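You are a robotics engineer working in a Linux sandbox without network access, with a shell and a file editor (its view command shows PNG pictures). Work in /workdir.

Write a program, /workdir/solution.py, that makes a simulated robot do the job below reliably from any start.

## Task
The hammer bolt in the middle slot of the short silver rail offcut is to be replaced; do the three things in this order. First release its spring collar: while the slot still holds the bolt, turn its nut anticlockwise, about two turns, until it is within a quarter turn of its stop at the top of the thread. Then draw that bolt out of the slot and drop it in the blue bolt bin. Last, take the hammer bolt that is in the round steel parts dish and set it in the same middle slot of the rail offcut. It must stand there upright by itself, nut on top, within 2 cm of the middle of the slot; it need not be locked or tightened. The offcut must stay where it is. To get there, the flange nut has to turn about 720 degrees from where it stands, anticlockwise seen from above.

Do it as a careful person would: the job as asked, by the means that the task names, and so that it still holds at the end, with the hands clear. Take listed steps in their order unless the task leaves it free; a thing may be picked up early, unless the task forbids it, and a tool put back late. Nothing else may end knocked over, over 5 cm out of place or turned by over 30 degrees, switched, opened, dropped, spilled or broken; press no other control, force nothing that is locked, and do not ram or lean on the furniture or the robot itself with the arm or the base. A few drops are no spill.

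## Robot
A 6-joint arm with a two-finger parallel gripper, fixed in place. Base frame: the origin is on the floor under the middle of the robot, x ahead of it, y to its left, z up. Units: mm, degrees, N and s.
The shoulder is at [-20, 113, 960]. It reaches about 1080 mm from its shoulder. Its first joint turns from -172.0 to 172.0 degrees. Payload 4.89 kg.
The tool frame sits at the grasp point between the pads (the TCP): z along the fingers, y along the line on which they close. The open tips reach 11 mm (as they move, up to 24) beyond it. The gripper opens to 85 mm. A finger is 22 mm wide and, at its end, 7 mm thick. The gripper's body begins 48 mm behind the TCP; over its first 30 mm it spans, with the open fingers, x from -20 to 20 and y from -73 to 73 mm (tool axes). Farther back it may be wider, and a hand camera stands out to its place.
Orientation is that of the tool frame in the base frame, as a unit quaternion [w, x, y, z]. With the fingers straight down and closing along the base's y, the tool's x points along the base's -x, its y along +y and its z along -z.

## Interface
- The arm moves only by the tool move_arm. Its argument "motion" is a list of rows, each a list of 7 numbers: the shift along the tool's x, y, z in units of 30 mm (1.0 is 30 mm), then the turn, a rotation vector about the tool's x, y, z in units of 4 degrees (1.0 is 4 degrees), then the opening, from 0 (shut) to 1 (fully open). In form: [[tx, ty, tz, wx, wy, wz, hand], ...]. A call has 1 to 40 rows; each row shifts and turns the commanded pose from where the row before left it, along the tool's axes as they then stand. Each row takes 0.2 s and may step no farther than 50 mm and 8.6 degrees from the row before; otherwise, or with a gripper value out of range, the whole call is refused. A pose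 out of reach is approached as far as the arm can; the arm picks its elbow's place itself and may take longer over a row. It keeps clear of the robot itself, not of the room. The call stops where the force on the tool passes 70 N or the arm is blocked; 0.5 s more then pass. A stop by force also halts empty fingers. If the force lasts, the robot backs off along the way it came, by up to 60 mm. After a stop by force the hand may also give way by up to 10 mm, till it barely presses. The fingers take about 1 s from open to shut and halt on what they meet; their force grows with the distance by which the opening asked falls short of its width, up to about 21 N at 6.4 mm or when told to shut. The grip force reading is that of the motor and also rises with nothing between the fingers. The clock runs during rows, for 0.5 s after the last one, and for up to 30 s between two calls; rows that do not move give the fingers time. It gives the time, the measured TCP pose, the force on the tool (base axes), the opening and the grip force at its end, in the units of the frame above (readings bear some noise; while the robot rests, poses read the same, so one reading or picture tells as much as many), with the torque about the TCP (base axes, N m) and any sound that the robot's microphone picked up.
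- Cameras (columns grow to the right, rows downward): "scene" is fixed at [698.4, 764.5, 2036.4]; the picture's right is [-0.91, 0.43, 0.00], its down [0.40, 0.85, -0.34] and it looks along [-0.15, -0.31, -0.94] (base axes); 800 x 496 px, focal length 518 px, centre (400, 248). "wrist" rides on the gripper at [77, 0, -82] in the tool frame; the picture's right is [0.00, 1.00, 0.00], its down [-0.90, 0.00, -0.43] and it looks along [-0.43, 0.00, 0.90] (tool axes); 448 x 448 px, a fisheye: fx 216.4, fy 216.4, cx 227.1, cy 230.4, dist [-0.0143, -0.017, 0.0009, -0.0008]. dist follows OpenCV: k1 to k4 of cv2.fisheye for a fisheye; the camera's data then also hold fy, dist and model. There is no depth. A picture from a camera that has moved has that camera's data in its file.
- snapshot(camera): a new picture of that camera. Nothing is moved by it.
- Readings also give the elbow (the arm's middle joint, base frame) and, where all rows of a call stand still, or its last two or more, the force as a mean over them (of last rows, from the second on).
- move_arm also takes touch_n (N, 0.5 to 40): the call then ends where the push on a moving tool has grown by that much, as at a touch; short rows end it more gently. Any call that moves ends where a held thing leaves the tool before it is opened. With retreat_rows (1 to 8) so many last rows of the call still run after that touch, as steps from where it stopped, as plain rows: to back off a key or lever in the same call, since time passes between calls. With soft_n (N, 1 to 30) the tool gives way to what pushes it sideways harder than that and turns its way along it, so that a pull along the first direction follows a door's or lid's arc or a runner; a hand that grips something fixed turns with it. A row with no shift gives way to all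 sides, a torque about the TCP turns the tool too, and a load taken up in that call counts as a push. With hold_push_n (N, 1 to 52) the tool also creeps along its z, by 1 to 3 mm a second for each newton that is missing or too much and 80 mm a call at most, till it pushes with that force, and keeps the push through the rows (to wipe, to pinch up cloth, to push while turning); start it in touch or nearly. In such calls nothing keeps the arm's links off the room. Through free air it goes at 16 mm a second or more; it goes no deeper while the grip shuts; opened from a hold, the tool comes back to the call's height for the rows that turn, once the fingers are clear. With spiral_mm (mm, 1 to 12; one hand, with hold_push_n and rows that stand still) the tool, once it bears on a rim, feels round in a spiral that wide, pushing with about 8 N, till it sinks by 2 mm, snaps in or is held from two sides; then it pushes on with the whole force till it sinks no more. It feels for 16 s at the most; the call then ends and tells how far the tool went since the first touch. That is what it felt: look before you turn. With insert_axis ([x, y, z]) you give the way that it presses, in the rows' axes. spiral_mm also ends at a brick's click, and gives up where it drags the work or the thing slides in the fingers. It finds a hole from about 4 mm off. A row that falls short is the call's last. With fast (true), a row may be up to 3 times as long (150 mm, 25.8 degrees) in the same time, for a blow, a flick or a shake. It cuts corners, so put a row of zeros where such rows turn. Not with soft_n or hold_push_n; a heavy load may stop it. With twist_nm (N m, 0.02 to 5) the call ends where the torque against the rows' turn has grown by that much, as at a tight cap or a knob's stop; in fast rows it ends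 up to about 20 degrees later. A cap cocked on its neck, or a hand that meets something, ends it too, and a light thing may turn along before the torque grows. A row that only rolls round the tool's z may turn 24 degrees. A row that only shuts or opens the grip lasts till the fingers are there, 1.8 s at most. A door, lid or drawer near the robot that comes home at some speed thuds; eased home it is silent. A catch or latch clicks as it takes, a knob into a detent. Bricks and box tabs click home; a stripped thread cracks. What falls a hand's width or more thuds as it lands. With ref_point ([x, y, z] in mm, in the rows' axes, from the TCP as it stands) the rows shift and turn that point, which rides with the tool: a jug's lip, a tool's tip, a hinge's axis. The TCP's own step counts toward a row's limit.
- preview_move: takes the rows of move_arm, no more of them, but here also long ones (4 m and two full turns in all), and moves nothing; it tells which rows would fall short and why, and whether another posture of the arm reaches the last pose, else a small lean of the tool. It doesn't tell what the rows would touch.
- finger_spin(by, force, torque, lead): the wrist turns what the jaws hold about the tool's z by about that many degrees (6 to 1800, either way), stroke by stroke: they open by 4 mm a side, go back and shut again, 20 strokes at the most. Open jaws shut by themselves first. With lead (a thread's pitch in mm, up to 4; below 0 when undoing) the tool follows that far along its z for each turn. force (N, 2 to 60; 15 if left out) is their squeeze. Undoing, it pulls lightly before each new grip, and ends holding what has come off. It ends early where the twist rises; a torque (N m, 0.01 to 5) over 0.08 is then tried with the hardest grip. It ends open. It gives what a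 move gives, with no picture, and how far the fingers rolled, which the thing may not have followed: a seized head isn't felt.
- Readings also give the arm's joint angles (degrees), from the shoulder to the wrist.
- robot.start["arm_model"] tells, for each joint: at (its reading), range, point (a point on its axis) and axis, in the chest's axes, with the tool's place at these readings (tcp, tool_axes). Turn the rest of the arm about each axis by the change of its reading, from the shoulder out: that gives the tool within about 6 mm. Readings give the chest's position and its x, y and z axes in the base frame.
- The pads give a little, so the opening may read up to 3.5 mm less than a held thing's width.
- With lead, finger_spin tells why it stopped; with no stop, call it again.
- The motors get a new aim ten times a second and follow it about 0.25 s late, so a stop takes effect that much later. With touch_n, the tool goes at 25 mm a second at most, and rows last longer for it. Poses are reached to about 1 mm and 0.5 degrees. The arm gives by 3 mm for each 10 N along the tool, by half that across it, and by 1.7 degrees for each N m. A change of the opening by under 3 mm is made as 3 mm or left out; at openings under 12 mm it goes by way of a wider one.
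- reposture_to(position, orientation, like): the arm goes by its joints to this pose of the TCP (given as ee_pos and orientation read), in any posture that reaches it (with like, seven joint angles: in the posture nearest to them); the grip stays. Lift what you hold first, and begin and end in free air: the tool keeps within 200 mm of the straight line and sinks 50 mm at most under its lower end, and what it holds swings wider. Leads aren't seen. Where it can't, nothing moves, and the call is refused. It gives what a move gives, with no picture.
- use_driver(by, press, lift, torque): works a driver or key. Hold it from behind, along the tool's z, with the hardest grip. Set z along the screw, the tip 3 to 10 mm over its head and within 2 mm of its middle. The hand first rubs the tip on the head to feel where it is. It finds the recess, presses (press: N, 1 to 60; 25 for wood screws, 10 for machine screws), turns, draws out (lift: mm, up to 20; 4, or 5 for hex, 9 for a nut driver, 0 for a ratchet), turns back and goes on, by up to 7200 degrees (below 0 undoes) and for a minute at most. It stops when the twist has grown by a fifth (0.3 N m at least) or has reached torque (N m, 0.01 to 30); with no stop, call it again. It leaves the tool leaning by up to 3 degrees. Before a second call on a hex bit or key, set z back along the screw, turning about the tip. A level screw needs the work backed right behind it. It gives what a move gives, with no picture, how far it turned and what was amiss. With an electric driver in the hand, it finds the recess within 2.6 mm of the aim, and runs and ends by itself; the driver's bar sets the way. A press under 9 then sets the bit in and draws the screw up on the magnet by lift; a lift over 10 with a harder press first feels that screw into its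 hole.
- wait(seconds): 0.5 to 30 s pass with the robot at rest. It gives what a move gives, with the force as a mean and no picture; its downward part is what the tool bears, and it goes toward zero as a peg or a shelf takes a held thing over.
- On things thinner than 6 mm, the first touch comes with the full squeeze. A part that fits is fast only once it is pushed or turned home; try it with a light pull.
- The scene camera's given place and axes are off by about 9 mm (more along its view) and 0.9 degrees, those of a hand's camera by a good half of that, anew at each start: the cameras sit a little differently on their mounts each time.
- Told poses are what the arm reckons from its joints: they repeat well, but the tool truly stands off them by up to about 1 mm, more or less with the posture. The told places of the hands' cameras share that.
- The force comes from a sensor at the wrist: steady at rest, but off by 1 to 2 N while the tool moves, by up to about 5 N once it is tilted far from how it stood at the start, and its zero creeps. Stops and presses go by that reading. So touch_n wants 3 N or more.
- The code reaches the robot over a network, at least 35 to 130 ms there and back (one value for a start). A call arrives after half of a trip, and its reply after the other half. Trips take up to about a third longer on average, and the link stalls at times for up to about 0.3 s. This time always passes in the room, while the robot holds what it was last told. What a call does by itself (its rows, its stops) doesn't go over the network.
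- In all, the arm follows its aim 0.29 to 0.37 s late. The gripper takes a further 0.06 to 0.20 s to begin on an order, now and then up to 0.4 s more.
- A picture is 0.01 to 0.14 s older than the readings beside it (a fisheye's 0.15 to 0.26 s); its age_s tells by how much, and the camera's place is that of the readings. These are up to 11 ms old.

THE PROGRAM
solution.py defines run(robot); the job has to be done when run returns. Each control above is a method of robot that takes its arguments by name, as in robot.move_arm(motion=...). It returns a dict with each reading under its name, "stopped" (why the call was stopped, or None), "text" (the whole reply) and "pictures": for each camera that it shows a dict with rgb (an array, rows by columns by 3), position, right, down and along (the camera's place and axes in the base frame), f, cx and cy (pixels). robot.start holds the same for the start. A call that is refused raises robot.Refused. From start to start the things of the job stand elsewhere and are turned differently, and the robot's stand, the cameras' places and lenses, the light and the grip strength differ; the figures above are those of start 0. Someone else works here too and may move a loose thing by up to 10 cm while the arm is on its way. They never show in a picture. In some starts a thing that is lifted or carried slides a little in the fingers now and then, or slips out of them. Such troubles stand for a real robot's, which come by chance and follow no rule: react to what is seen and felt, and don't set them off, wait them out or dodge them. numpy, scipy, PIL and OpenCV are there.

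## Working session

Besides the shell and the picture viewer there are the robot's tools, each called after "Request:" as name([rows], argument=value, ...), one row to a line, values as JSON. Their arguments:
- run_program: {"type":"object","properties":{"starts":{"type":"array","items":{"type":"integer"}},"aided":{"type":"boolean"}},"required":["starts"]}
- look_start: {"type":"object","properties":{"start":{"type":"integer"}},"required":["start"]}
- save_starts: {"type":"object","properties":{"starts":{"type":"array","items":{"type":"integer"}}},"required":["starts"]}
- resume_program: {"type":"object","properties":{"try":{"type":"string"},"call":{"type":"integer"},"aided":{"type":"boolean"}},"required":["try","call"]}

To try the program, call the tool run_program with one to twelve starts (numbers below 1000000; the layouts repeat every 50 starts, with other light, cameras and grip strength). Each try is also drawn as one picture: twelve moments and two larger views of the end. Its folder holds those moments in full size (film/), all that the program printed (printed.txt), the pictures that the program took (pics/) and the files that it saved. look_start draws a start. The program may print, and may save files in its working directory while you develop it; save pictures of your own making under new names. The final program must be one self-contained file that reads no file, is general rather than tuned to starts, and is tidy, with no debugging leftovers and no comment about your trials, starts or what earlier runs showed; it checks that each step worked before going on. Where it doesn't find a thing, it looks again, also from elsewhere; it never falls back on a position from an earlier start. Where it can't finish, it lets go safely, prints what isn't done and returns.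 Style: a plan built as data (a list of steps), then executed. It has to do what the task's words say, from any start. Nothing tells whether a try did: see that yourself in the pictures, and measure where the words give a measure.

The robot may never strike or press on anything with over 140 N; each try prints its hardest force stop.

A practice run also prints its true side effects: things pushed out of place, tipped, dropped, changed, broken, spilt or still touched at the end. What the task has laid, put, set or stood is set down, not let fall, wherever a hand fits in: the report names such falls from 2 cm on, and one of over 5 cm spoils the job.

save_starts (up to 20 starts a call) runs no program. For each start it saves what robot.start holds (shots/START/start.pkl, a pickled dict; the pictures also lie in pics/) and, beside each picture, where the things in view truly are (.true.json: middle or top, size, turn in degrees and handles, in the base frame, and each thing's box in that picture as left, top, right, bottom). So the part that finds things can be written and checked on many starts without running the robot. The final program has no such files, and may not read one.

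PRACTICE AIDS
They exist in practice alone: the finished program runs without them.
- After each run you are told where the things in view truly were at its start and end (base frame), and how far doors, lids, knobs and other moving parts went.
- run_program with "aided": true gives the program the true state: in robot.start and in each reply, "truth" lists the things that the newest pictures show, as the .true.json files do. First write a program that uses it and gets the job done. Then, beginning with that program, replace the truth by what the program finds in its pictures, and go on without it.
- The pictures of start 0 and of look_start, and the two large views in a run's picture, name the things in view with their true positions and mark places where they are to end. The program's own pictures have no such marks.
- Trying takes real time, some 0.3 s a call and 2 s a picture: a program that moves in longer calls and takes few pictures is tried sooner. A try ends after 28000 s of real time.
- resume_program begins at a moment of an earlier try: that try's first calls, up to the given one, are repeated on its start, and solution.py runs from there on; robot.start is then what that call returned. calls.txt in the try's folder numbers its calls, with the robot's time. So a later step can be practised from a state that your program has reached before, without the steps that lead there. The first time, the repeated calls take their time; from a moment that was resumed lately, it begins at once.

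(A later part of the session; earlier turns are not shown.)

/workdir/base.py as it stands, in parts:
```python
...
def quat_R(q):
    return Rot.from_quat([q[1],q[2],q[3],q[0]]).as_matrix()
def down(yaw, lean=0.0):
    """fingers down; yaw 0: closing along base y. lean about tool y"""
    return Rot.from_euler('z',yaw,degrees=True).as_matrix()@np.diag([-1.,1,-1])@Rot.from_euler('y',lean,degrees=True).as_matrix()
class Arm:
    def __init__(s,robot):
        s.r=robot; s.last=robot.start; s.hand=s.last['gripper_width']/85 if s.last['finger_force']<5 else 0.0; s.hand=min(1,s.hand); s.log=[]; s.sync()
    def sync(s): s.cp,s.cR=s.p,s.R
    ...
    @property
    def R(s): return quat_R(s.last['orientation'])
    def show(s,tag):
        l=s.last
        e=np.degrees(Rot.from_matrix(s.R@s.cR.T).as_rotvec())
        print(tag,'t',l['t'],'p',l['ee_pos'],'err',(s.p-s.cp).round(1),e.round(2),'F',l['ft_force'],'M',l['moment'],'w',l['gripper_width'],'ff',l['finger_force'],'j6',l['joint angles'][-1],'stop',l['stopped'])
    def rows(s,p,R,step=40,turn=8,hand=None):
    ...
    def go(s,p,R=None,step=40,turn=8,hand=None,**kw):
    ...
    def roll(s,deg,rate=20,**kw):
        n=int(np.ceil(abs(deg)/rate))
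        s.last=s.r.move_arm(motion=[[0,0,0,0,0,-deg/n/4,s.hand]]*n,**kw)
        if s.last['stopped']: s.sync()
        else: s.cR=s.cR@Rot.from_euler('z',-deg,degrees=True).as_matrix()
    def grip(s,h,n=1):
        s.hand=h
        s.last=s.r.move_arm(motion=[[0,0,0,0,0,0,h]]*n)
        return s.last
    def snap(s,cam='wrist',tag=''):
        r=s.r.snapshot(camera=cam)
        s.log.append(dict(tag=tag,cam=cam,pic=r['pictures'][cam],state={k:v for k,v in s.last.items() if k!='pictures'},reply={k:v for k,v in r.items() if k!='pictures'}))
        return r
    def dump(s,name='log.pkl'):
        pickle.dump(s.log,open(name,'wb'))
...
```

Request:
resume_program(try="005_start15", call=74, aided=true)

```text
start 15: the program ran to its end; ended at 130 s after 34 calls; force stops 0; side effects: none; picture: runs/006_start15/film.png
truly, at the start (base frame, mm): flange nut middle [426.0, 681.0, 975.0], turned to 720.0 degrees (shut 0.0, open 3703.0); hammer bolt middle [426.0, 681.0, 965.0], turned -121.0 degrees; bolt bin middle [770.0, 426.0, 912.0], turned -70.0 degrees; hammer bolt middle [420.0, 440.0, 890.0], turned 0.0 degrees; rail offcut middle [426.0, 681.0, 900.0], turned -121.0 degrees; flange nut middle [420.0, 440.0, 904.0], turned to 0.0 degrees (shut 0.0, open 3703.0); sprung washer middle [420.0, 440.0, 878.0], slid to -0.0 (shut 0.0, open 18.0); steel parts dish middle [420.0, 440.0, 871.0], turned 0.0 degrees; sprung washer middle [426.0, 681.0, 953.0], slid to -0.0 (shut 0.0, open 18.0)
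truly, at the end (base frame, mm): flange nut middle [770.0, 425.0, 894.0], turned to 0.7 degrees (shut 0.0, open 3703.0); hammer bolt middle [770.0, 425.0, 880.0], turned -175.0 degrees; bolt bin middle [770.0, 426.0, 912.0], turned -70.0 degrees; hammer bolt middle [427.0, 682.0, 965.0], turned 58.0 degrees; rail offcut middle [426.0, 681.0, 900.0], turned -121.0 degrees; flange nut middle [427.0, 682.0, 979.0], turned to 0.3 degrees (shut 0.0, open 3703.0); sprung washer middle [427.0, 682.0, 953.0], slid to -0.0 (shut 0.0, open 18.0); steel parts dish middle [420.0, 440.0, 871.0], turned 0.0 degrees; marker pen middle [740.0, 730.0, 859.0], turned 25.0 degrees; ring spanner middle [753.0, 646.0, 854.0], turned 12.0 degrees; slotted rail middle [291.0, 1050.0, 900.0], turned 0.0 degrees
truly, parts that move: flange nut turns from 0 (shut) to 3703 (open) degrees: 720 at the start, 720 to 720 on the way, 720 at the end; flange nut turns from 0 (shut) to 3703 (open) degrees: 0 at the start, 0 to 0 on the way, 0 at the end; sprung washer slides from 0 (shut) to 18 (open) mm: -0 at the start, -0 to -0 on the way, -0 at the end; flange nut turns from 0 (shut) to 3703 (open) degrees: 720 at the start, 543.2 to 720 on the way, 543.2 at the end; flange nut turns from 0 (shut) to 3703 (open) degrees: 453.3 at the start, 363.5 to 453.3 on the way, 363.5 at the end; flange nut turns from 0 (shut) to 3703 (open) degrees: 273.8 at the start, 183.5 to 273.8 on the way, 183.5 at the end; flange nut turns from 0 (shut) to 3703 (open) degrees: 93.4 at the start, 93.4 to 93.4 on the way, 93.4 at the end; flange nut turns from 0 (shut) to 3703 (open) degrees: 3.6 at the start, 0.6 to 3.6 on the way, 0.7 at the end
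0.01, 0.0] w 19.6 ff 27.1 j6 -10.1 stop None
in 0 3 t 111.3 p [426.2, 681.0, 1003.7] err [ 0.2  0.  -0.3] [-0.08 -0.31 -0.15] F [0.1, 0.1, -0.3] M [-0.03, 0.0, 0.02] w 19.6 ff 27.2 j6 -10.1 stop None
    [('flange', [770.0, 425.0, 894.0], 0.7, None), ('hammer', [770.0, 425.0, 880.0], -175.0, 0), ('hammer', [427.0, 682.0, 968.0], 61.0, 0), ('rail o', [426.0, 681.0, 900.0], -121.0, 0), ('flange', [427.0, 682.0, 982.0], 0.2, None)]
pre t 113.6 p [425.4, 681.9, 1017.8] err [ 0.   0.5 -0.2] [-0.09 -0.31  0.23] F [0.3, 0.2, -0.8] M [-0.04, 0.04, -0.01] w 19.6 ff 26.6 j6 -7.3 stop None
in 0.7 0 t 116.4 p [425.1, 681.3, 1004.4] err [-0.3 -0.1  0.4] [-0.09 -0.31  0.23] F [-0.3, 0.4, -0.5] M [-0.07, -0.04, 0.02] w 19.6 ff 27.0 j6 -7.3 stop None
    [('flange', [770.0, 425.0, 894.0], 0.7, None), ('hammer', [770.0, 425.0, 880.0], -175.0, 0), ('hammer', [426.0, 682.0, 969.0], 59.0, 0), ('rail o', [426.0, 681.0, 900.0], -121.0, 0), ('flange', [426.0, 682.0, 982.0], 0.3, None)]
pre t 118.7 p [425.8, 680.6, 1018.0] err [-0.2 -0.4  0. ] [-0.09 -0.31  0.23] F [-0.1, 0.5, -1.0] M [-0.08, -0.01, 0.0] w 19.6 ff 27.4 j6 -7.4 stop None
in 0 0 t 121.5 p [426.1, 680.7, 1004.6] err [ 0.1 -0.3  0.6] [-0.09 -0.31  0.23] F [-0.2, 0.4, -0.7] M [-0.07, -0.03, 0.02] w 19.6 ff 26.5 j6 -7.4 stop None
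    [('flange', [770.0, 425.0, 894.0], 0.7, None), ('hammer', [770.0, 425.0, 880.0], -175.0, 0), ('hammer', [426.0, 682.0, 969.0], 58.0, 0), ('rail o', [426.0, 681.0, 900.0], -121.0, 0), ('flange', [426.0, 682.0, 982.0], 0.3, None)]
in t 126.4 p [426.2, 680.7, 1000.9] err [0. 0. 0.] [0. 0. 0.] F [0.1, 0.4, 1.1] M [-0.01, 0.02, 0.01] w 19.6 ff 26.6 j6 -7.4 stop stopped in row 15: the force on the tool changed by as much as was asked; the commanded pose now lies on the row's line, as far along as the tool got
    [('flange', [770.0, 425.0, 894.0], 0.7, None), ('hammer', [770.0, 425.0, 880.0], -175.0, 0), ('hammer', [427.0, 682.0, 965.0], 58.0, 0), ('rail o', [426.0, 681.0, 900.0], -121.0, 0), ('flange', [427.0, 682.0, 979.0], 0.3, None)]
    [('flange', [770.0, 425.0, 894.0], 0.7, None), ('hammer', [770.0, 425.0, 880.0], -175.0, 0), ('hammer', [427.0, 682.0, 965.0], 58.0, 0), ('rail o', [426.0, 681.0, 900.0], -121.0, 0), ('flange', [427.0, 682.0, 979.0], 0.3, None)]
    [('flange', [770.0, 425.0, 894.0], 0.7, None), ('hammer', [770.0, 425.0, 880.0], -175.0, 0), ('hammer', [427.0, 682.0, 965.0], 58.0, 0), ('rail o', [426.0, 681.0, 900.0], -121.0, 0), ('flange', [427.0, 682.0, 979.0], 0.3, None)]
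```

View /workdir/v/m2.png

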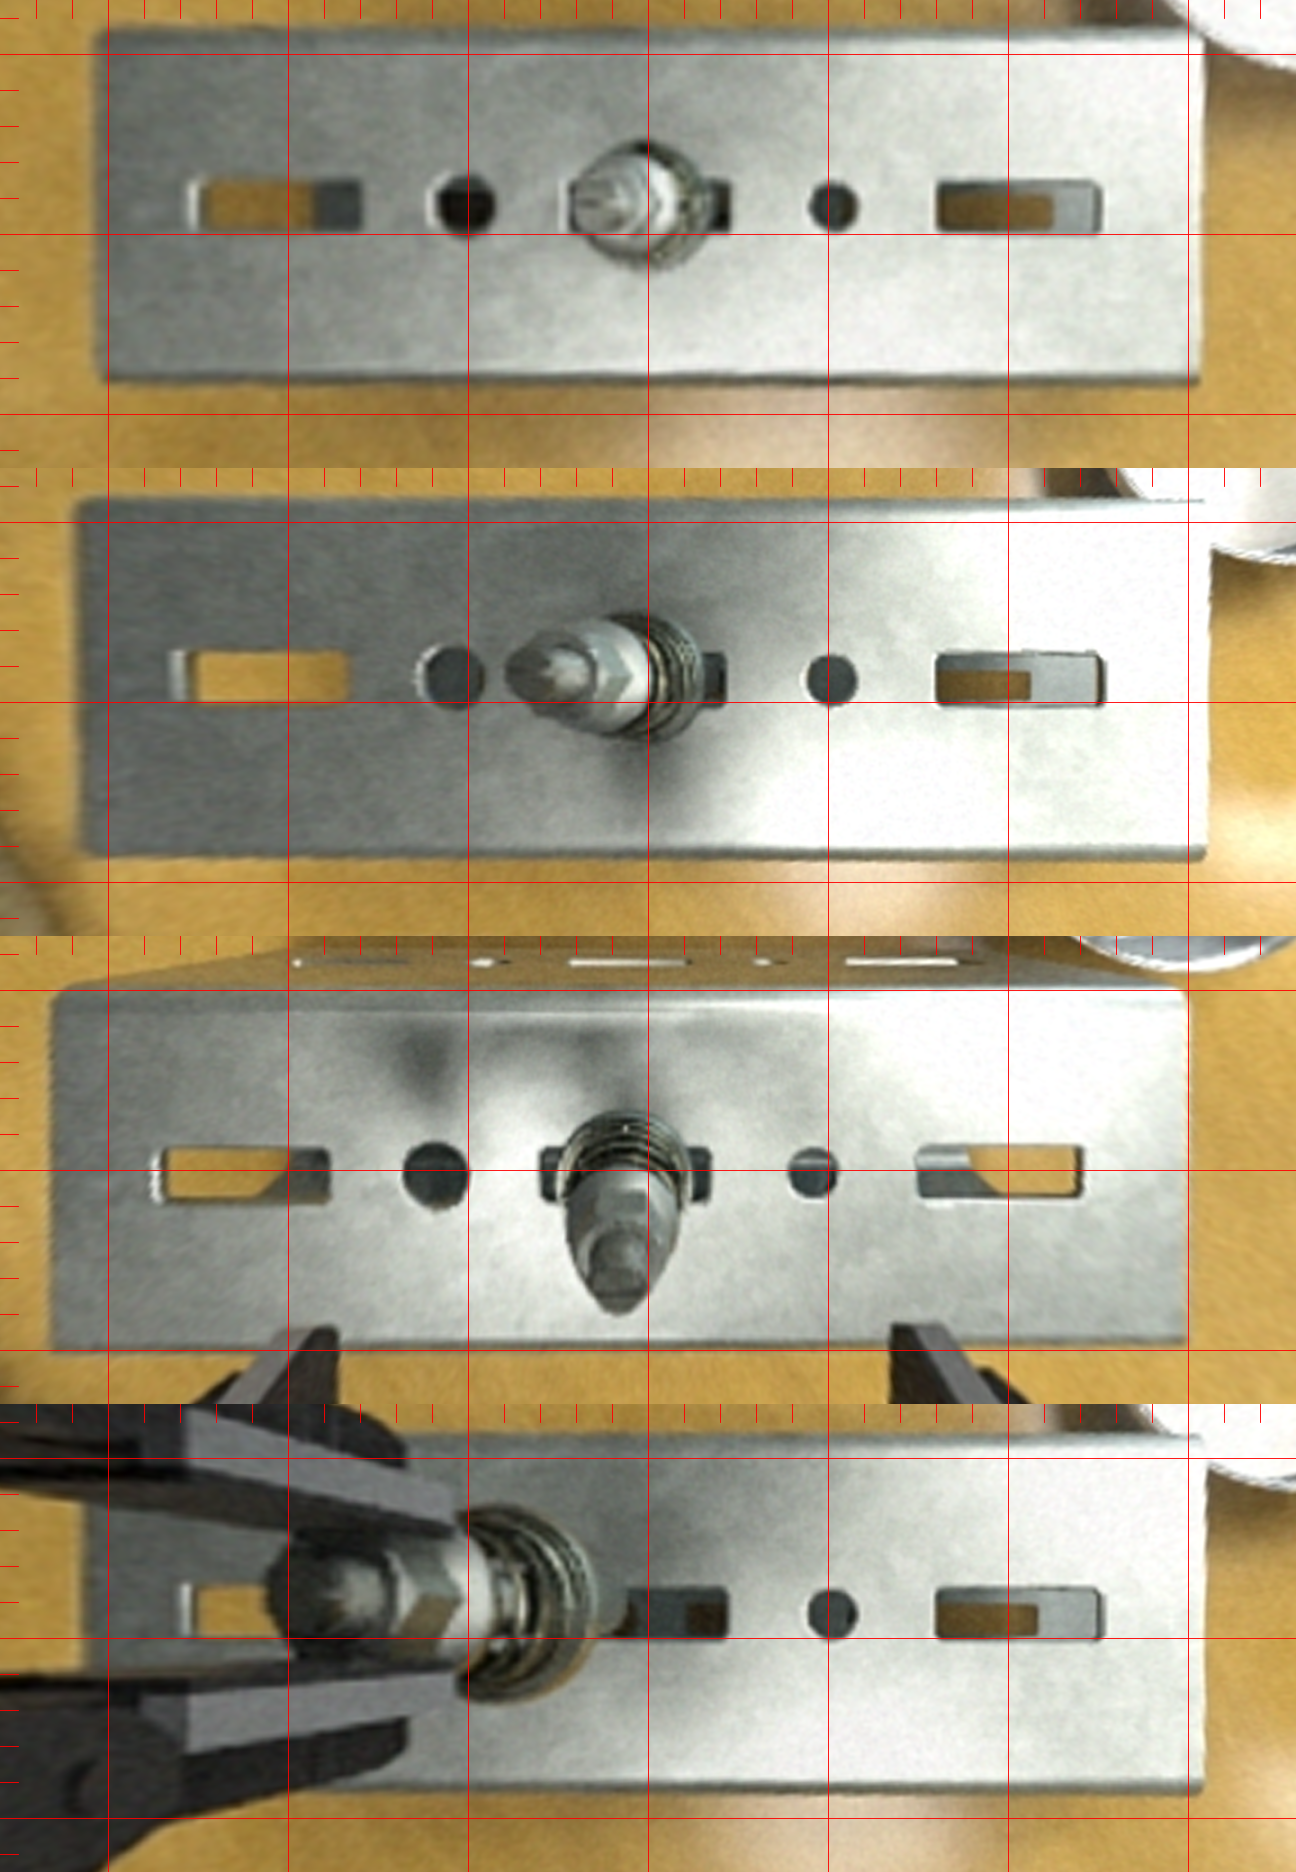

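```bash
cd /workdir; sed -e "s/('flange', \[770[^)]*), ('hammer', \[770[^)]*),//; s/('rail o[^)]*),//; s/the force on the tool changed.*//" runs/006_start15/printed.txt | cut -c1-220
```

```text
pre t 91.6 p [423.5, 682.9, 1017.8] err [ 0.1  0.4 -0.2] [ 0.57 -0.07  0.08] F [-0.2, 0.3, -0.3] M [-0.06, -0.02, 0.02] w 19.6 ff 27.1 j6 -7.2 stop None
in 3 0 t 93.7 p [423.6, 683.0, 1011.7] err [0. 0. 0.] [0. 0. 0.] F [0.2, 0.2, 1.2] M [0.01, 0.01, 0.04] w 19.6 ff 26.5 j6 -7.2 stop stopped in row 8: 
    [ ('hammer', [424.0, 684.0, 976.0], 59.0, 0),  ('flange', [424.0, 684.0, 990.0], 0.0, None)]
pre t 95.9 p [425.0, 681.6, 1018.2] err [ 0.3 -0.2  0.2] [-0.26 -0.01  0.08] F [-0.2, 0.1, -1.1] M [-0.04, -0.02, 0.01] w 19.6 ff 26.9 j6 -7.2 stop None
in 1.5 0 t 98.0 p [425.0, 681.8, 1011.9] err [0. 0. 0.] [0. 0. 0.] F [-0.2, 0.1, 0.4] M [-0.02, -0.01, 0.01] w 19.6 ff 26.9 j6 -7.2 stop stopped in row 8: 
    [ ('hammer', [425.0, 682.0, 976.0], 59.0, 1),  ('flange', [425.0, 682.0, 990.0], 0.1, None)]
pre t 100.2 p [425.7, 680.9, 1017.9] err [-0.3 -0.1 -0.1] [ 0.13  0.22 -0.1 ] F [0.2, 0.4, -0.5] M [-0.08, 0.03, 0.0] w 19.6 ff 26.9 j6 -15.2 stop None
in 0 8 t 102.3 p [425.6, 680.4, 1012.0] err [0. 0. 0.] [0. 0. 0.] F [-0.5, 0.3, 1.3] M [-0.06, -0.03, 0.01] w 19.6 ff 26.3 j6 -15.2 stop stopped in row 8: 
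    [ ('hammer', [426.0, 681.0, 976.0], 66.0, 0),  ('flange', [426.0, 681.0, 990.0], 0.2, None)]
pre t 104.5 p [426.0, 681.2, 1017.6] err [ 0.   0.2 -0.4] [ 0.22 -0.13  0.11] F [-0.1, 0.7, -1.3] M [-0.13, 0.0, 0.0] w 19.6 ff 26.9 j6 -12.3 stop None
in 0 5 t 106.4 p [426.2, 681.1, 1011.6] err [0. 0. 0.] [0. 0. 0.] F [-0.1, 0.0, 0.4] M [0.0, -0.02, 0.01] w 19.6 ff 26.9 j6 -12.3 stop stopped in row 7: 
    [ ('hammer', [427.0, 682.0, 976.0], 63.0, 0),  ('flange', [427.0, 682.0, 990.0], 0.2, None)]
pre t 108.5 p [426.0, 680.8, 1018.0] err [ 0.  -0.2  0. ] [-0.08 -0.31 -0.15] F [0.0, 0.0, -0.9] M [-0.02, 0.01, 0.0] w 19.6 ff 27.1 j6 -10.1 stop None
in 0 3 t 111.3 p [426.2, 681.0, 1003.7] err [ 0.2  0.  -0.3] [-0.08 -0.31 -0.15] F [0.1, 0.1, -0.3] M [-0.03, 0.0, 0.02] w 19.6 ff 27.2 j6 -10.1 stop None
    [ ('hammer', [427.0, 682.0, 968.0], 61.0, 0),  ('flange', [427.0, 682.0, 982.0], 0.2, None)]
pre t 113.6 p [425.4, 681.9, 1017.8] err [ 0.   0.5 -0.2] [-0.09 -0.31  0.23] F [0.3, 0.2, -0.8] M [-0.04, 0.04, -0.01] w 19.6 ff 26.6 j6 -7.3 stop None
in 0.7 0 t 116.4 p [425.1, 681.3, 1004.4] err [-0.3 -0.1  0.4] [-0.09 -0.31  0.23] F [-0.3, 0.4, -0.5] M [-0.07, -0.04, 0.02] w 19.6 ff 27.0 j6 -7.3 stop None
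    [ ('hammer', [426.0, 682.0, 969.0], 59.0, 0),  ('flange', [426.0, 682.0, 982.0], 0.3, None)]
pre t 118.7 p [425.8, 680.6, 1018.0] err [-0.2 -0.4  0. ] [-0.09 -0.31  0.23] F [-0.1, 0.5, -1.0] M [-0.08, -0.01, 0.0] w 19.6 ff 27.4 j6 -7.4 stop None
in 0 0 t 121.5 p [426.1, 680.7, 1004.6] err [ 0.1 -0.3  0.6] [-0.09 -0.31  0.23] F [-0.2, 0.4, -0.7] M [-0.07, -0.03, 0.02] w 19.6 ff 26.5 j6 -7.4 stop None
    [ ('hammer', [426.0, 682.0, 969.0], 58.0, 0),  ('flange', [426.0, 682.0, 982.0], 0.3, None)]
in t 126.4 p [426.2, 680.7, 1000.9] err [0. 0. 0.] [0. 0. 0.] F [0.1, 0.4, 1.1] M [-0.01, 0.02, 0.01] w 19.6 ff 26.6 j6 -7.4 stop stopped in row 15: 
    [ ('hammer', [427.0, 682.0, 965.0], 58.0, 0),  ('flange', [427.0, 682.0, 979.0], 0.3, None)]
    [ ('hammer', [427.0, 682.0, 965.0], 58.0, 0),  ('flange', [427.0, 682.0, 979.0], 0.3, None)]
    [ ('hammer', [427.0, 682.0, 965.0], 58.0, 0),  ('flange', [427.0, 682.0, 979.0], 0.3, None)]
```

```bash
cd /workdir; cat > reach.py <<'E'
import json,pickle,numpy as np
from base import *
def span(p,R):
    w=np.array(p)-242*R[:,2]-[60,0,960]
    r=np.hypot(*w[:2]);j1=np.arctan2(w[1],w[0])-np.arcsin(134/r)
    e=np.array([np.cos(j1),np.sin(j1),0]);n=np.array([-e[1],e[0],0])
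    a=np.cross(R[:,2],n);a/=np.linalg.norm(a)
    if a@e<0:a=-a
    q=w-100*a
    return np.hypot(q@e,q[2]),np.degrees(j1)
if __name__=='__main__':
  for i in range(40):
    s=pickle.load(open(f'shots/{i}/start.pkl','rb'))
    T=json.load(open(f'shots/{i}/pics/000_scene.true.json'))['things']
    out=[]
    for nm,z in(('rail offcut',1000),('rail offcut',1040),('bolt bin',1040)):
        t=[x for x in T if x['name']==nm][0];c=t['centre']
        az=span([c[0],c[1],z],down(0))[1]
        l=[l for l in range(0,70) if span([c[0],c[1],z],down(az,-l))[0]<808][:1]
        out.append((round(np.hypot(c[0]-60,c[1])),l))
    print(i,out,s['chest position'],s['arm_model']['point'][0],span(s['ee_pos'],quat_R(s['orientation']))[1].round(1),s['joint angles'][0]) if i<2 else print(i,out)
E
python3 reach.py
```

```text
0 [(789, [0]), (789, [0]), (925, [16])] [-0.1, -0.2, 960.0] [60.0, 0.0, 0.0] 35.2 35.2
1 [(818, [0]), (818, [0]), (770, [0])] [-0.1, -0.0, 960.0] [60.0, 0.0, 0.0] 27.2 27.2
2 [(725, [0]), (725, [0]), (811, [0])]
3 [(710, [0]), (710, [0]), (912, [13])]
4 [(777, [0]), (777, [0]), (712, [0])]
5 [(778, [0]), (778, [0]), (879, [6])]
6 [(705, [0]), (705, [0]), (905, [11])]
7 [(749, [0]), (749, [0]), (422, [0])]
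8 [(935, [15]), (935, [18]), (803, [0])]
9 [(520, [0]), (520, [0]), (768, [0])]
10 [(788, [0]), (788, [0]), (496, [0])]
11 [(786, [0]), (786, [0]), (1001, [34])]
12 [(798, [0]), (798, [0]), (861, [2])]
13 [(733, [0]), (733, [0]), (1011, [37])]
14 [(855, [0]), (855, [1]), (925, [16])]
15 [(773, [0]), (773, [0]), (828, [0])]
16 [(674, [0]), (674, [0]), (970, [26])]
17 [(794, [0]), (794, [0]), (903, [11])]
18 [(794, [0]), (794, [0]), (840, [0])]
19 [(644, [0]), (644, [0]), (754, [0])]
20 [(817, [0]), (817, [0]), (938, [19])]
21 [(778, [0]), (778, [0]), (697, [0])]
22 [(768, [0]), (768, [0]), (917, [14])]
23 [(679, [0]), (679, [0]), (753, [0])]
24 [(804, [0]), (804, [0]), (878, [6])]
25 [(745, [0]), (745, [0]), (653, [0])]
26 [(628, [0]), (628, [0]), (954, [22])]
27 [(742, [0]), (742, [0]), (551, [0])]
28 [(673, [0]), (673, [0]), (924, [15])]
29 [(785, [0]), (785, [0]), (758, [0])]
30 [(615, [0]), (615, [0]), (782, [0])]
31 [(766, [0]), (766, [0]), (429, [0])]
32 [(764, [0]), (764, [0]), (781, [0])]
33 [(727, [0]), (727, [0]), (906, [12])]
34 [(596, [0]), (596, [0]), (850, [0])]
35 [(716, [0]), (716, [0]), (855, [1])]
36 [(846, [0]), (846, [0]), (951, [21])]
37 [(748, [0]), (748, [0]), (865, [3])]
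38 [(802, [0]), (802, [0]), (820, [0])]
39 [(842, [0]), (842, [0]), (839, [0])]
```

```bash
cd /workdir; cat > aided1.py <<'E'
def span(p,R):
    w=np.array(p)-242*R[:,2]-[60,0,960]
    r=np.hypot(*w[:2]);j1=np.arctan2(w[1],w[0])-np.arcsin(134/r)
    e=np.array([np.cos(j1),np.sin(j1),0]);n=np.array([-e[1],e[0],0])
    a=np.cross(R[:,2],n);a/=np.linalg.norm(a)
    if a@e<0:a=-a
    q=w-100*a
    return np.hypot(q@e,q[2]),np.degrees(j1)
def wrap(a,m=360): return (a+m/2)%m-m/2
def az_of(p): return span([p[0],p[1],1000],down(0))[1]
def reachable(p,R):
    az=az_of(p); n=np.array([-np.sin(np.radians(az)),np.cos(np.radians(az)),0])
    for l in range(0,60,2):
        Q=Rot.from_rotvec(-n*np.radians(l)).as_matrix()@R
        if span(p,Q)[0]<805: return Q
    return Q
def nutgrip(c,az,lean):
    R=down(az,-lean)
    return np.array(c)+[0,0,-2.3+9*np.tan(np.radians(lean))]-24*R[:,2],R
class W:
    def __init__(s,a): s.a=a; s.T={}; s.upd(a.r.start['truth'],'start')
    def upd(s,T,tag):
        for t in T:
            n=t['name']
            if n=='hammer bolt' or n=='flange nut' or n=='sprung washer': continue
            if n in s.T and (np.linalg.norm(np.subtract(s.T[n]['centre'],t['centre']))>2 or abs(wrap(s.T[n]['yaw']-t['yaw']))>2): print('MOVED',tag,s.a.last['t'],n,s.T[n]['centre'],s.T[n]['yaw'],t['centre'],t['yaw'])
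            s.T[n]=t
        s.bolts=[t for t in T if t['name']=='hammer bolt']
    def look(s,tag,cam='wrist'):
        s.upd(s.a.snap(cam,tag)['truth'],tag)
    def bolt(s,p): return min(s.bolts,key=lambda t:np.linalg.norm(np.subtract(t['centre'],p))) if s.bolts else None
    def held(s,tag):
        s.look(tag);b=s.bolt(s.a.p)
        if b is None: print(tag,'no bolt seen',s.a.last['gripper_width']);return None
        print(tag,'t',s.a.last['t'],'in hand',(s.a.R.T@(np.array(b['centre'])-s.a.p)).round(1),'yaw',b['yaw'],'tilt',b['tilt'],'w',s.a.last['gripper_width'],s.a.last['stopped'])
        return b
def run(robot):
    a=Arm(robot)
    try: job(a)
    except Exception as e:
        import traceback; print(traceback.format_exc())
    a.dump()
def travel(a,p,R,**k):
    z=max(1090,a.cp[2]) 
    if a.cp[2]<1085:
        q=[a.cp[0],a.cp[1],1090];a.go(q,reachable(q,a.cR),step=25)
        if a.last['stopped']: a.show('STOP up')
    a.go(p,R,**k)
    if a.last['stopped']: a.show('STOP travel');print(a.last['text'][-300:])
def job(a):
    w=W(a)
    c=np.array(w.T['rail offcut']['centre']);c[2]=0;az=az_of(c)
    p=c+[0,0,1130];travel(a,p,reachable(p,down(az)));w.look('rail_high')
    c=np.array(w.T['rail offcut']['centre']);c[2]=0;az=az_of(c);psi=w.T['rail offcut']['yaw']
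    psi=az+wrap(psi-az,180)
    for d in (-120,0,120):
        p=c+[0,0,1035];R=reachable(p,down(az+d));a.go(p,reachable(p,down(az+d/2)));a.go(p,R);w.look('rail_cal')
    c=np.array(w.T['rail offcut']['centre']);c[2]=0
    mid=az+wrap(psi-az,60)
    for lean in range(0,40,2):
        half=120 if lean==0 else 30
        if all(span(*nutgrip(c+[0,0,1010 if lean else 985],mid+d,lean))[0]<808 for d in (-half,0,half)): break
    if lean==0: half=60
    print('lean',lean)
    p,R=nutgrip(c+[0,0,975],mid-half,lean);a.go(p+[0,0,35],R,hand=0.45);w.look('nut_pre');a.go(p,R,step=10)
    tot=0
    while tot<800:
        h=c+[0,0,975+tot/360*1.75]
        a.grip(0.0);wd=a.last['gripper_width']
        if lean==0: a.roll(2*half,15,twist_nm=0.12)
        else:
            for d in (-half/2,0,half/2,half):
                a.go(*nutgrip(h,mid+d,lean),turn=5,twist_nm=0.12)
                if a.last['stopped']:break
        st=a.last['stopped']
        if st: a.show(f'stop at {tot}')
        a.grip(0.42)
        if st: break
        tot+=2*half
        if lean==0: a.roll(-2*half,24);a.go(a.cp+[0,0,1.75*2*half/360])
        else:
            a.go(*nutgrip(h,mid,lean));a.go(*nutgrip(c+[0,0,975+tot/360*1.75],mid-half,lean))
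    h=c+[0,0,978.5]
    a.go(*nutgrip(h,mid if lean else psi,lean));a.grip(0.0);w.held('old gripped')
    a.go(a.cp+[0,0,25],step=4,touch_n=10);w.held('old out')
    q=c+[0,0,1090];a.go(q,reachable(q,a.cR),step=25);w.held('old up')
    b=np.array(w.T['bolt bin']['centre']);b[2]=1090;travel(a,b,reachable(b,down(az_of(b))));w.held('old over bin')
    b=np.array(w.T['bolt bin']['centre']);b[2]=1010;a.go(b,reachable(b,down(az_of(b))));w.held('old in bin')
    a.grip(0.45);w.look('bin_after');b[2]=1090;a.go(b,reachable(b,down(az_of(b))));w.look('bin_after2');w.look('scene2','scene')
    d=[t for t in w.bolts if abs(t['centre'][2]-890)<3 and t['tilt']<3]
    d=np.array(d[0]['centre']) if d else np.array(w.T['steel parts dish']['centre']) if 'steel parts dish' in w.T else None
    if d is None:
        p=np.array([450,200,1200]);travel(a,p,down(az_of(p)));w.look('search');d=np.array([t for t in w.bolts if abs(t['centre'][2]-890)<3][0]['centre'])
    d[2]=0;p=d+[0,0,1080];daz=az_of(d);travel(a,p,down(daz));w.look('dish_high')
    b=w.bolt(d+[0,0,890]);d=np.array(b['centre']);d[2]=0;print('spare',b['centre'],b['yaw'])
    for dd in (-120,-40,40,120):
        a.go(d+[0,0,950],down(daz+dd));w.look('dish_cal')
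    a.go(d+[0,0,990],down(daz))
    a.go(d+[0,0,945],down(daz,-25));w.look('dish_lean')
    b=w.bolt(d+[0,0,890]);d=np.array(b['centre']);d[2]=0
    rel=wrap(mid-psi,180) if lean else 0
    g=daz+wrap(b['yaw']+rel-daz,180)
    p,R=nutgrip(d+[0,0,904],g,lean);a.go(p+[0,0,35],R);a.go(p,R,step=10);w.look('spare_pre');a.grip(0.0);w.held('new gripped')
    a.go(p+[0,0,40],step=10);w.held('new lifted')
    a.go(p+[0,0,150],step=25);w.held('new up')
    c=np.array(w.T['rail offcut']['centre']);c[2]=0
    p,R=nutgrip(c+[0,0,978.5],psi+rel,lean)
    travel(a,p+[0,0,70],reachable(p+[0,0,70],R));w.held('new over')
    c=np.array(w.T['rail offcut']['centre']);c[2]=0;psi=psi+wrap(w.T['rail offcut']['yaw']-psi,180)
    p,R=nutgrip(c+[0,0,978.5],psi+rel,lean)
    a.go(p+[0,0,20],R,step=15);b=w.held('new pre')
    a.go(p+[0,0,-5],step=1.5,touch_n=4);print('depth',(a.p-p).round(1));w.held('new in')
    a.grip(0.45);a.go(a.cp+[0,0,40],step=15);w.look('end');w.look('end','scene')
E
cat base.py aided1.py > solution.py
```

```text
(no output)
```

Request:
run_program(starts=[0,1,2,3,4,5,6,7,8,9,10,11], aided=true)

```text
start 0: the program ran to its end; ended at 137 s after 96 calls; force stops 0; side effects: none; picture: runs/007_start0/film.png
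truly, at the start (base frame, mm): flange nut middle [376.0, 723.0, 975.0], turned to 720.0 degrees (shut 0.0, open 3703.0); hammer bolt middle [376.0, 723.0, 965.0], turned 125.0 degrees; bolt bin middle [878.0, 432.0, 912.0], turned -64.0 degrees; rail offcut middle [376.0, 723.0, 900.0], turned 125.0 degrees
truly, at the end (base frame, mm): flange nut middle [994.0, 429.0, 866.0], turned to 2.6 degrees (shut 0.0, open 3703.0); hammer bolt middle [981.0, 424.0, 869.0], turned 57.0 degrees; bolt bin middle [882.0, 433.0, 912.0], turned -64.0 degrees; hammer bolt middle [376.0, 724.0, 965.0], turned 124.0 degrees; rail offcut middle [376.0, 723.0, 900.0], turned 125.0 degrees; flange nut middle [376.0, 724.0, 979.0], turned to 0.0 degrees (shut 0.0, open 3703.0); sprung washer middle [376.0, 724.0, 953.0], slid to -0.0 (shut 0.0, open 18.0); steel parts dish middle [420.0, 440.0, 871.0], turned 0.0 degrees; slotted rail middle [291.0, 1050.0, 900.0], turned 0.0 degrees; marker pen middle [740.0, 730.0, 859.0], turned 25.0 degrees; ring spanner middle [753.0, 646.0, 854.0], turned 12.0 degrees
truly, parts that move: flange nut turns from 0 (shut) to 3703 (open) degrees: 720 at the start, 2.6 to 720 on the way, 2.6 at the end; flange nut turns from 0 (shut) to 3703 (open) degrees: 720 at the start, 720 to 720 on the way, 720 at the end; sprung washer slides from 0 (shut) to 18 (open) mm: -0 at the start, -0 to -0 on the way, -0 at the end; flange nut turns from 0 (shut) to 3703 (open) degrees: 0 at the start, 0 to 0 on the way, 0 at the end; flange nut turns from 0 (shut) to 3703 (open) degrees: 720 at the start, 720 to 720 on the way, 720 at the end; flange nut turns from 0 (shut) to 3703 (open) degrees: 603.2 at the start, 603.2 to 603.2 on the way, 603.2 at the end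; flange nut turns from 0 (shut) to 3703 (open) degrees: 603.2 at the start, 603.2 to 603.2 on the way, 603.2 at the end; flange nut turns from 0 (shut) to 3703 (open) degrees: 483.2 at the start, 363.6 to 483.2 on the way, 363.6 at the end
lean 0
stop at 720 t 74.7 p [376.7, 723.3, 1000.5] err [0. 0. 0.] [0. 0. 0.] F [-0.6, 0.0, -0.2] M [0.0, -0.09, 0.0] w 19.6 ff 21.3 j6 45.1 stop stopped in row 3: the torque grew by the amount asked; the commanded pose is now the measured one
old gripped t 81.1 in hand [-0.8  0.2 36. ] yaw 128.0 tilt 0 w 17.7 None
old out t 83.4 in hand [-0.7 -0.2 35.8] yaw 128.0 tilt 0 w 17.7 None
old up t 84.9 in hand [-0.5 -0.1 36.2] yaw 128.0 tilt 0 w 17.7 None
old over bin t 88.8 in hand [ 0.3  0.6 36.7] yaw 22.0 tilt 22 w 17.7 None
old in bin t 90.2 in hand [-0.1  1.  36.4] yaw 22.0 tilt 14 w 17.7 None
MOVED bin_after 91.7 bolt bin [878.0, 432.0, 912.0] -64.0 [882.0, 433.0, 912.0] -64.0
spare [420.0, 440.0, 890.0] 0.0
new gripped t 120.5 in hand [ 0.4 -0.5 36.5] yaw 0.0 tilt 1 w 19.6 None
new lifted t 122.2 in hand [ 0.4 -0.1 36.2] yaw 0.0 tilt 1 w 19.6 None
new up t 124.1 in hand [-0.   0.1 35.3] yaw 0.0 tilt 1 w 19.6 None
new over t 129.2 in hand [-1.1  0.5 36.5] yaw 125.0 tilt 1 w 19.6 None
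new pre t 130.8 in hand [-0.6  0.2 36.5] yaw 125.0 tilt 1 w 19.6 None
depth [ 0.4  0.5 11.7]
new in t 133.6 in hand [-0.6  0.2 35.9] yaw 124.0 tilt 1 w 19.6 stopped in row 10: the force on the tool changed by as much as was asked; the commanded pose now lies on the row's line, as far along as the tool got

start 1: the program ran to its end; ended at 136 s after 96 calls; force stops 0; side effects: none; picture: runs/007_start1/film.png
truly, at the start (base frame, mm): flange nut middle [331.0, 772.0, 975.0], turned to 720.0 degrees (shut 0.0, open 3703.0); hammer bolt middle [331.0, 772.0, 965.0], turned -32.0 degrees; bolt bin middle [693.0, 439.0, 912.0], turned -42.0 degrees; rail offcut middle [331.0, 772.0, 900.0], turned -32.0 degrees; flange nut middle [420.0, 440.0, 904.0], turned to 0.0 degrees (shut 0.0, open 3703.0); sprung washer middle [420.0, 440.0, 878.0], slid to -0.0 (shut 0.0, open 18.0); steel parts dish middle [420.0, 440.0, 871.0], turned 0.0 degrees
truly, at the end (base frame, mm): flange nut middle [687.0, 435.0, 894.0], turned to 0.0 degrees (shut 0.0, open 3703.0); bolt bin middle [693.0, 439.0, 912.0], turned -42.0 degrees; hammer bolt middle [327.0, 775.0, 965.0], turned 147.0 degrees; rail offcut middle [331.0, 772.0, 900.0], turned -32.0 degrees; flange nut middle [327.0, 775.0, 979.0], turned to 0.0 degrees (shut 0.0, open 3703.0); sprung washer middle [327.0, 775.0, 953.0], slid to -0.0 (shut 0.0, open 18.0); slotted rail middle [291.0, 1050.0, 900.0], turned 0.0 degrees; steel parts dish middle [420.0, 440.0, 871.0], turned 0.0 degrees
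truly, parts that move: flange nut turns from 0 (shut) to 3703 (open) degrees: 720 at the start, 720 to 720 on the way, 720 at the end; flange nut turns from 0 (shut) to 3703 (open) degrees: 0 at the start, 0 to 0 on the way, 0 at the end; sprung washer slides from 0 (shut) to 18 (open) mm: -0 at the start, -0 to -0 on the way, -0 at the end; flange nut turns from 0 (shut) to 3703 (open) degrees: 720 at the start, 603.2 to 720 on the way, 603.2 at the end; flange nut turns from 0 (shut) to 3703 (open) degrees: 483.6 at the start, 363.9 to 483.6 on the way, 363.9 at the end; flange nut turns from 0 (shut) to 3703 (open) degrees: 243.9 at the start, 123.7 to 243.9 on the way, 123.7 at the end; flange nut turns from 0 (shut) to 3703 (open) degrees: 3.7 at the start, -0 to 3.7 on the way, 0 at the end; flange nut turns from 0 (shut) to 3703 (open) degrees: 0 at the start, 0 to 0 on the way, 0 at the end
lean 0
stop at 720 t 74.5 p [330.3, 772.2, 999.0] err [0. 0. 0.] [0. 0. 0.] F [0.3, 0.0, -0.2] M [-0.01, 0.04, -0.12] w 18.3 ff 20.8 j6 26.8 stop stopped in row 3: the torque grew by the amount asked; the commanded pose is now the measured one
old gripped t 81.1 in hand [ 0.9 -0.4 35.8] yaw -32.0 tilt 0 w 17.9 None
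old out t 83.3 in hand [ 1.  -0.4 35.7] yaw -32.0 tilt 0 w 17.9 None
old up t 84.7 in hand [ 0.6 -0.4 36.2] yaw -32.0 tilt 0 w 17.9 None
old over bin t 88.8 in hand [-0.1 -0.6 36.2] yaw -156.0 tilt 0 w 17.9 None
old in bin t 90.0 in hand [-0.3 -1.1 36.2] yaw -155.0 tilt 0 w 17.9 None
spare [420.0, 440.0, 890.0] 0.0
new gripped t 118.3 in hand [-4.4  0.6 37. ] yaw 0.0 tilt 1 w 19.5 None
new lifted t 120.0 in hand [-4.8 -0.4 36.6] yaw 0.0 tilt 1 w 19.5 None
new up t 121.8 in hand [-4.5 -0.2 37.2] yaw 0.0 tilt 1 w 19.5 None
new over t 127.4 in hand [-4.  -0.1 36.8] yaw 148.0 tilt 1 w 19.5 None
new pre t 129.0 in hand [-3.8 -0.  36.7] yaw 148.0 tilt 1 w 19.5 None
depth [-0.7  0.3  1.7]
new in t 133.0 in hand [-3.7  0.4 36.9] yaw 148.0 tilt 1 w 19.5 stopped in row 17: the force on the tool changed by as much as was asked; the commanded pose now lies on the row's line, as far along as the tool got

start 2: the program ran to its end; ended at 132 s after 96 calls; force stops 0; side effects: none; picture: runs/007_start2/film.png
truly, at the start (base frame, mm): flange nut middle [280.0, 691.0, 975.0], turned to 720.0 degrees (shut 0.0, open 3703.0); hammer bolt middle [280.0, 691.0, 965.0], turned 128.0 degrees; bolt bin middle [705.0, 491.0, 912.0], turned -90.0 degrees; rail offcut middle [280.0, 691.0, 900.0], turned 128.0 degrees
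truly, at the end (base frame, mm): flange nut middle [760.0, 507.0, 866.0], turned to 2.8 degrees (shut 0.0, open 3703.0); hammer bolt middle [768.0, 496.0, 869.0], turned -16.0 degrees; bolt bin middle [705.0, 491.0, 912.0], turned -90.0 degrees; hammer bolt middle [278.0, 698.0, 976.0], turned 112.0 degrees; rail offcut middle [280.0, 691.0, 900.0], turned 128.0 degrees; flange nut middle [277.0, 697.0, 990.0], turned to 0.0 degrees (shut 0.0, open 3703.0); sprung washer middle [278.0, 698.0, 964.0], slid to -0.0 (shut 0.0, open 18.0); steel parts dish middle [420.0, 440.0, 871.0], turned 0.0 degrees; slotted rail middle [291.0, 1050.0, 900.0], turned 0.0 degrees
truly, parts that move: flange nut turns from 0 (shut) to 3703 (open) degrees: 720 at the start, 0 to 720 on the way, 0 at the end; flange nut turns from 0 (shut) to 3703 (open) degrees: 720 at the start, 720 to 720 on the way, 720 at the end; sprung washer slides from 0 (shut) to 18 (open) mm: -0 at the start, -0 to -0 on the way, -0 at the end; flange nut turns from 0 (shut) to 3703 (open) degrees: 0 at the start, 0 to 0 on the way, 0 at the end; flange nut turns from 0 (shut) to 3703 (open) degrees: 602.4 at the start, 602.3 to 602.4 on the way, 602.3 at the end; flange nut turns from 0 (shut) to 3703 (open) degrees: 483.9 at the start, 364.1 to 483.9 on the way, 364.1 at the end; flange nut turns from 0 (shut) to 3703 (open) degrees: 364.4 at the start, 364.4 to 364.4 on the way, 364.4 at the end; flange nut turns from 0 (shut) to 3703 (open) degrees: 244.3 at the start, 123.9 to 244.3 on the way, 123.9 at the end
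lean 0
stop at 720 t 73.7 p [280.6, 691.2, 1001.8] err [0. 0. 0.] [0. 0. 0.] F [-0.3, -1.0, -0.2] M [0.08, 0.01, 0.01] w 19.9 ff 20.7 j6 45.3 stop stopped in row 3: the torque grew by the amount asked; the commanded pose is now the measured one
old gripped t 79.9 in hand [ 0.4  0.  35.5] yaw 129.0 tilt 0 w 18.1 None
old out t 82.1 in hand [ 0.5 -0.3 35.8] yaw 129.0 tilt 0 w 18.1 None
old up t 83.6 in hand [ 0.3 -0.3 35.5] yaw 129.0 tilt 0 w 18.1 None
old over bin t 87.0 in hand [ 0.1 -0.2 35.2] yaw 29.0 tilt 0 w 18.1 None
old in bin t 88.2 in hand [-0.5  0.3 36.2] yaw 29.0 tilt 0 w 18.1 None
spare [420.0, 440.0, 890.0] 0.0
new gripped t 116.8 in hand [-4.9  0.9 37.5] yaw 0.0 tilt 4 w 19.9 None
new lifted t 118.4 in hand [-7.1 -0.2 38.6] yaw -16.0 tilt 1 w 18.1 None
new up t 120.2 in hand [-6.9 -0.2 38.3] yaw -16.0 tilt 1 w 18.1 None
new over t 125.1 in hand [-7.3  0.1 38.6] yaw 112.0 tilt 1 w 18.1 None
new pre t 126.8 in hand [-6.7  0.4 38.4] yaw 112.0 tilt 1 w 18.1 None
depth [ 1.4  0.9 14.1]
new in t 129.1 in hand [-7.5 -0.1 38.3] yaw 112.0 tilt 1 w 18.1 stopped in row 9: the force on the tool changed by as much as was asked; the commanded pose now lies on the row's line, as far along as the tool got

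start 3: the program ran to its end; ended at 128 s after 96 calls; force stops 0; side effects: none; picture: runs/007_start3/film.png
truly, at the start (base frame, mm): flange nut middle [320.0, 661.0, 975.0], turned to 720.0 degrees (shut 0.0, open 3703.0); hammer bolt middle [320.0, 661.0, 965.0], turned 17.0 degrees; bolt bin middle [842.0, 470.0, 912.0], turned 78.0 degrees; hammer bolt middle [370.0, 440.0, 890.0], turned 0.0 degrees; rail offcut middle [320.0, 661.0, 900.0], turned 17.0 degrees; flange nut middle [370.0, 440.0, 904.0], turned to 0.0 degrees (shut 0.0, open 3703.0)
truly, at the end (base frame, mm): flange nut middle [946.0, 502.0, 866.0], turned to 0.0 degrees (shut 0.0, open 3703.0); hammer bolt middle [933.0, 503.0, 869.0], turned -88.0 degrees; bolt bin middle [843.0, 471.0, 912.0], turned 79.0 degrees; hammer bolt middle [322.0, 662.0, 976.0], turned 2.0 degrees; rail offcut middle [320.0, 661.0, 900.0], turned 17.0 degrees; flange nut middle [322.0, 662.0, 990.0], turned to 0.0 degrees (shut 0.0, open 3703.0); sprung washer middle [322.0, 662.0, 964.0], slid to -0.0 (shut 0.0, open 18.0); steel parts dish middle [370.0, 440.0, 871.0], turned 0.0 degrees; marker pen middle [690.0, 730.0, 859.0], turned 25.0 degrees; slotted rail middle [241.0, 1050.0, 900.0], turned 0.0 degrees; ring spanner middle [703.0, 646.0, 854.0], turned 12.0 degrees
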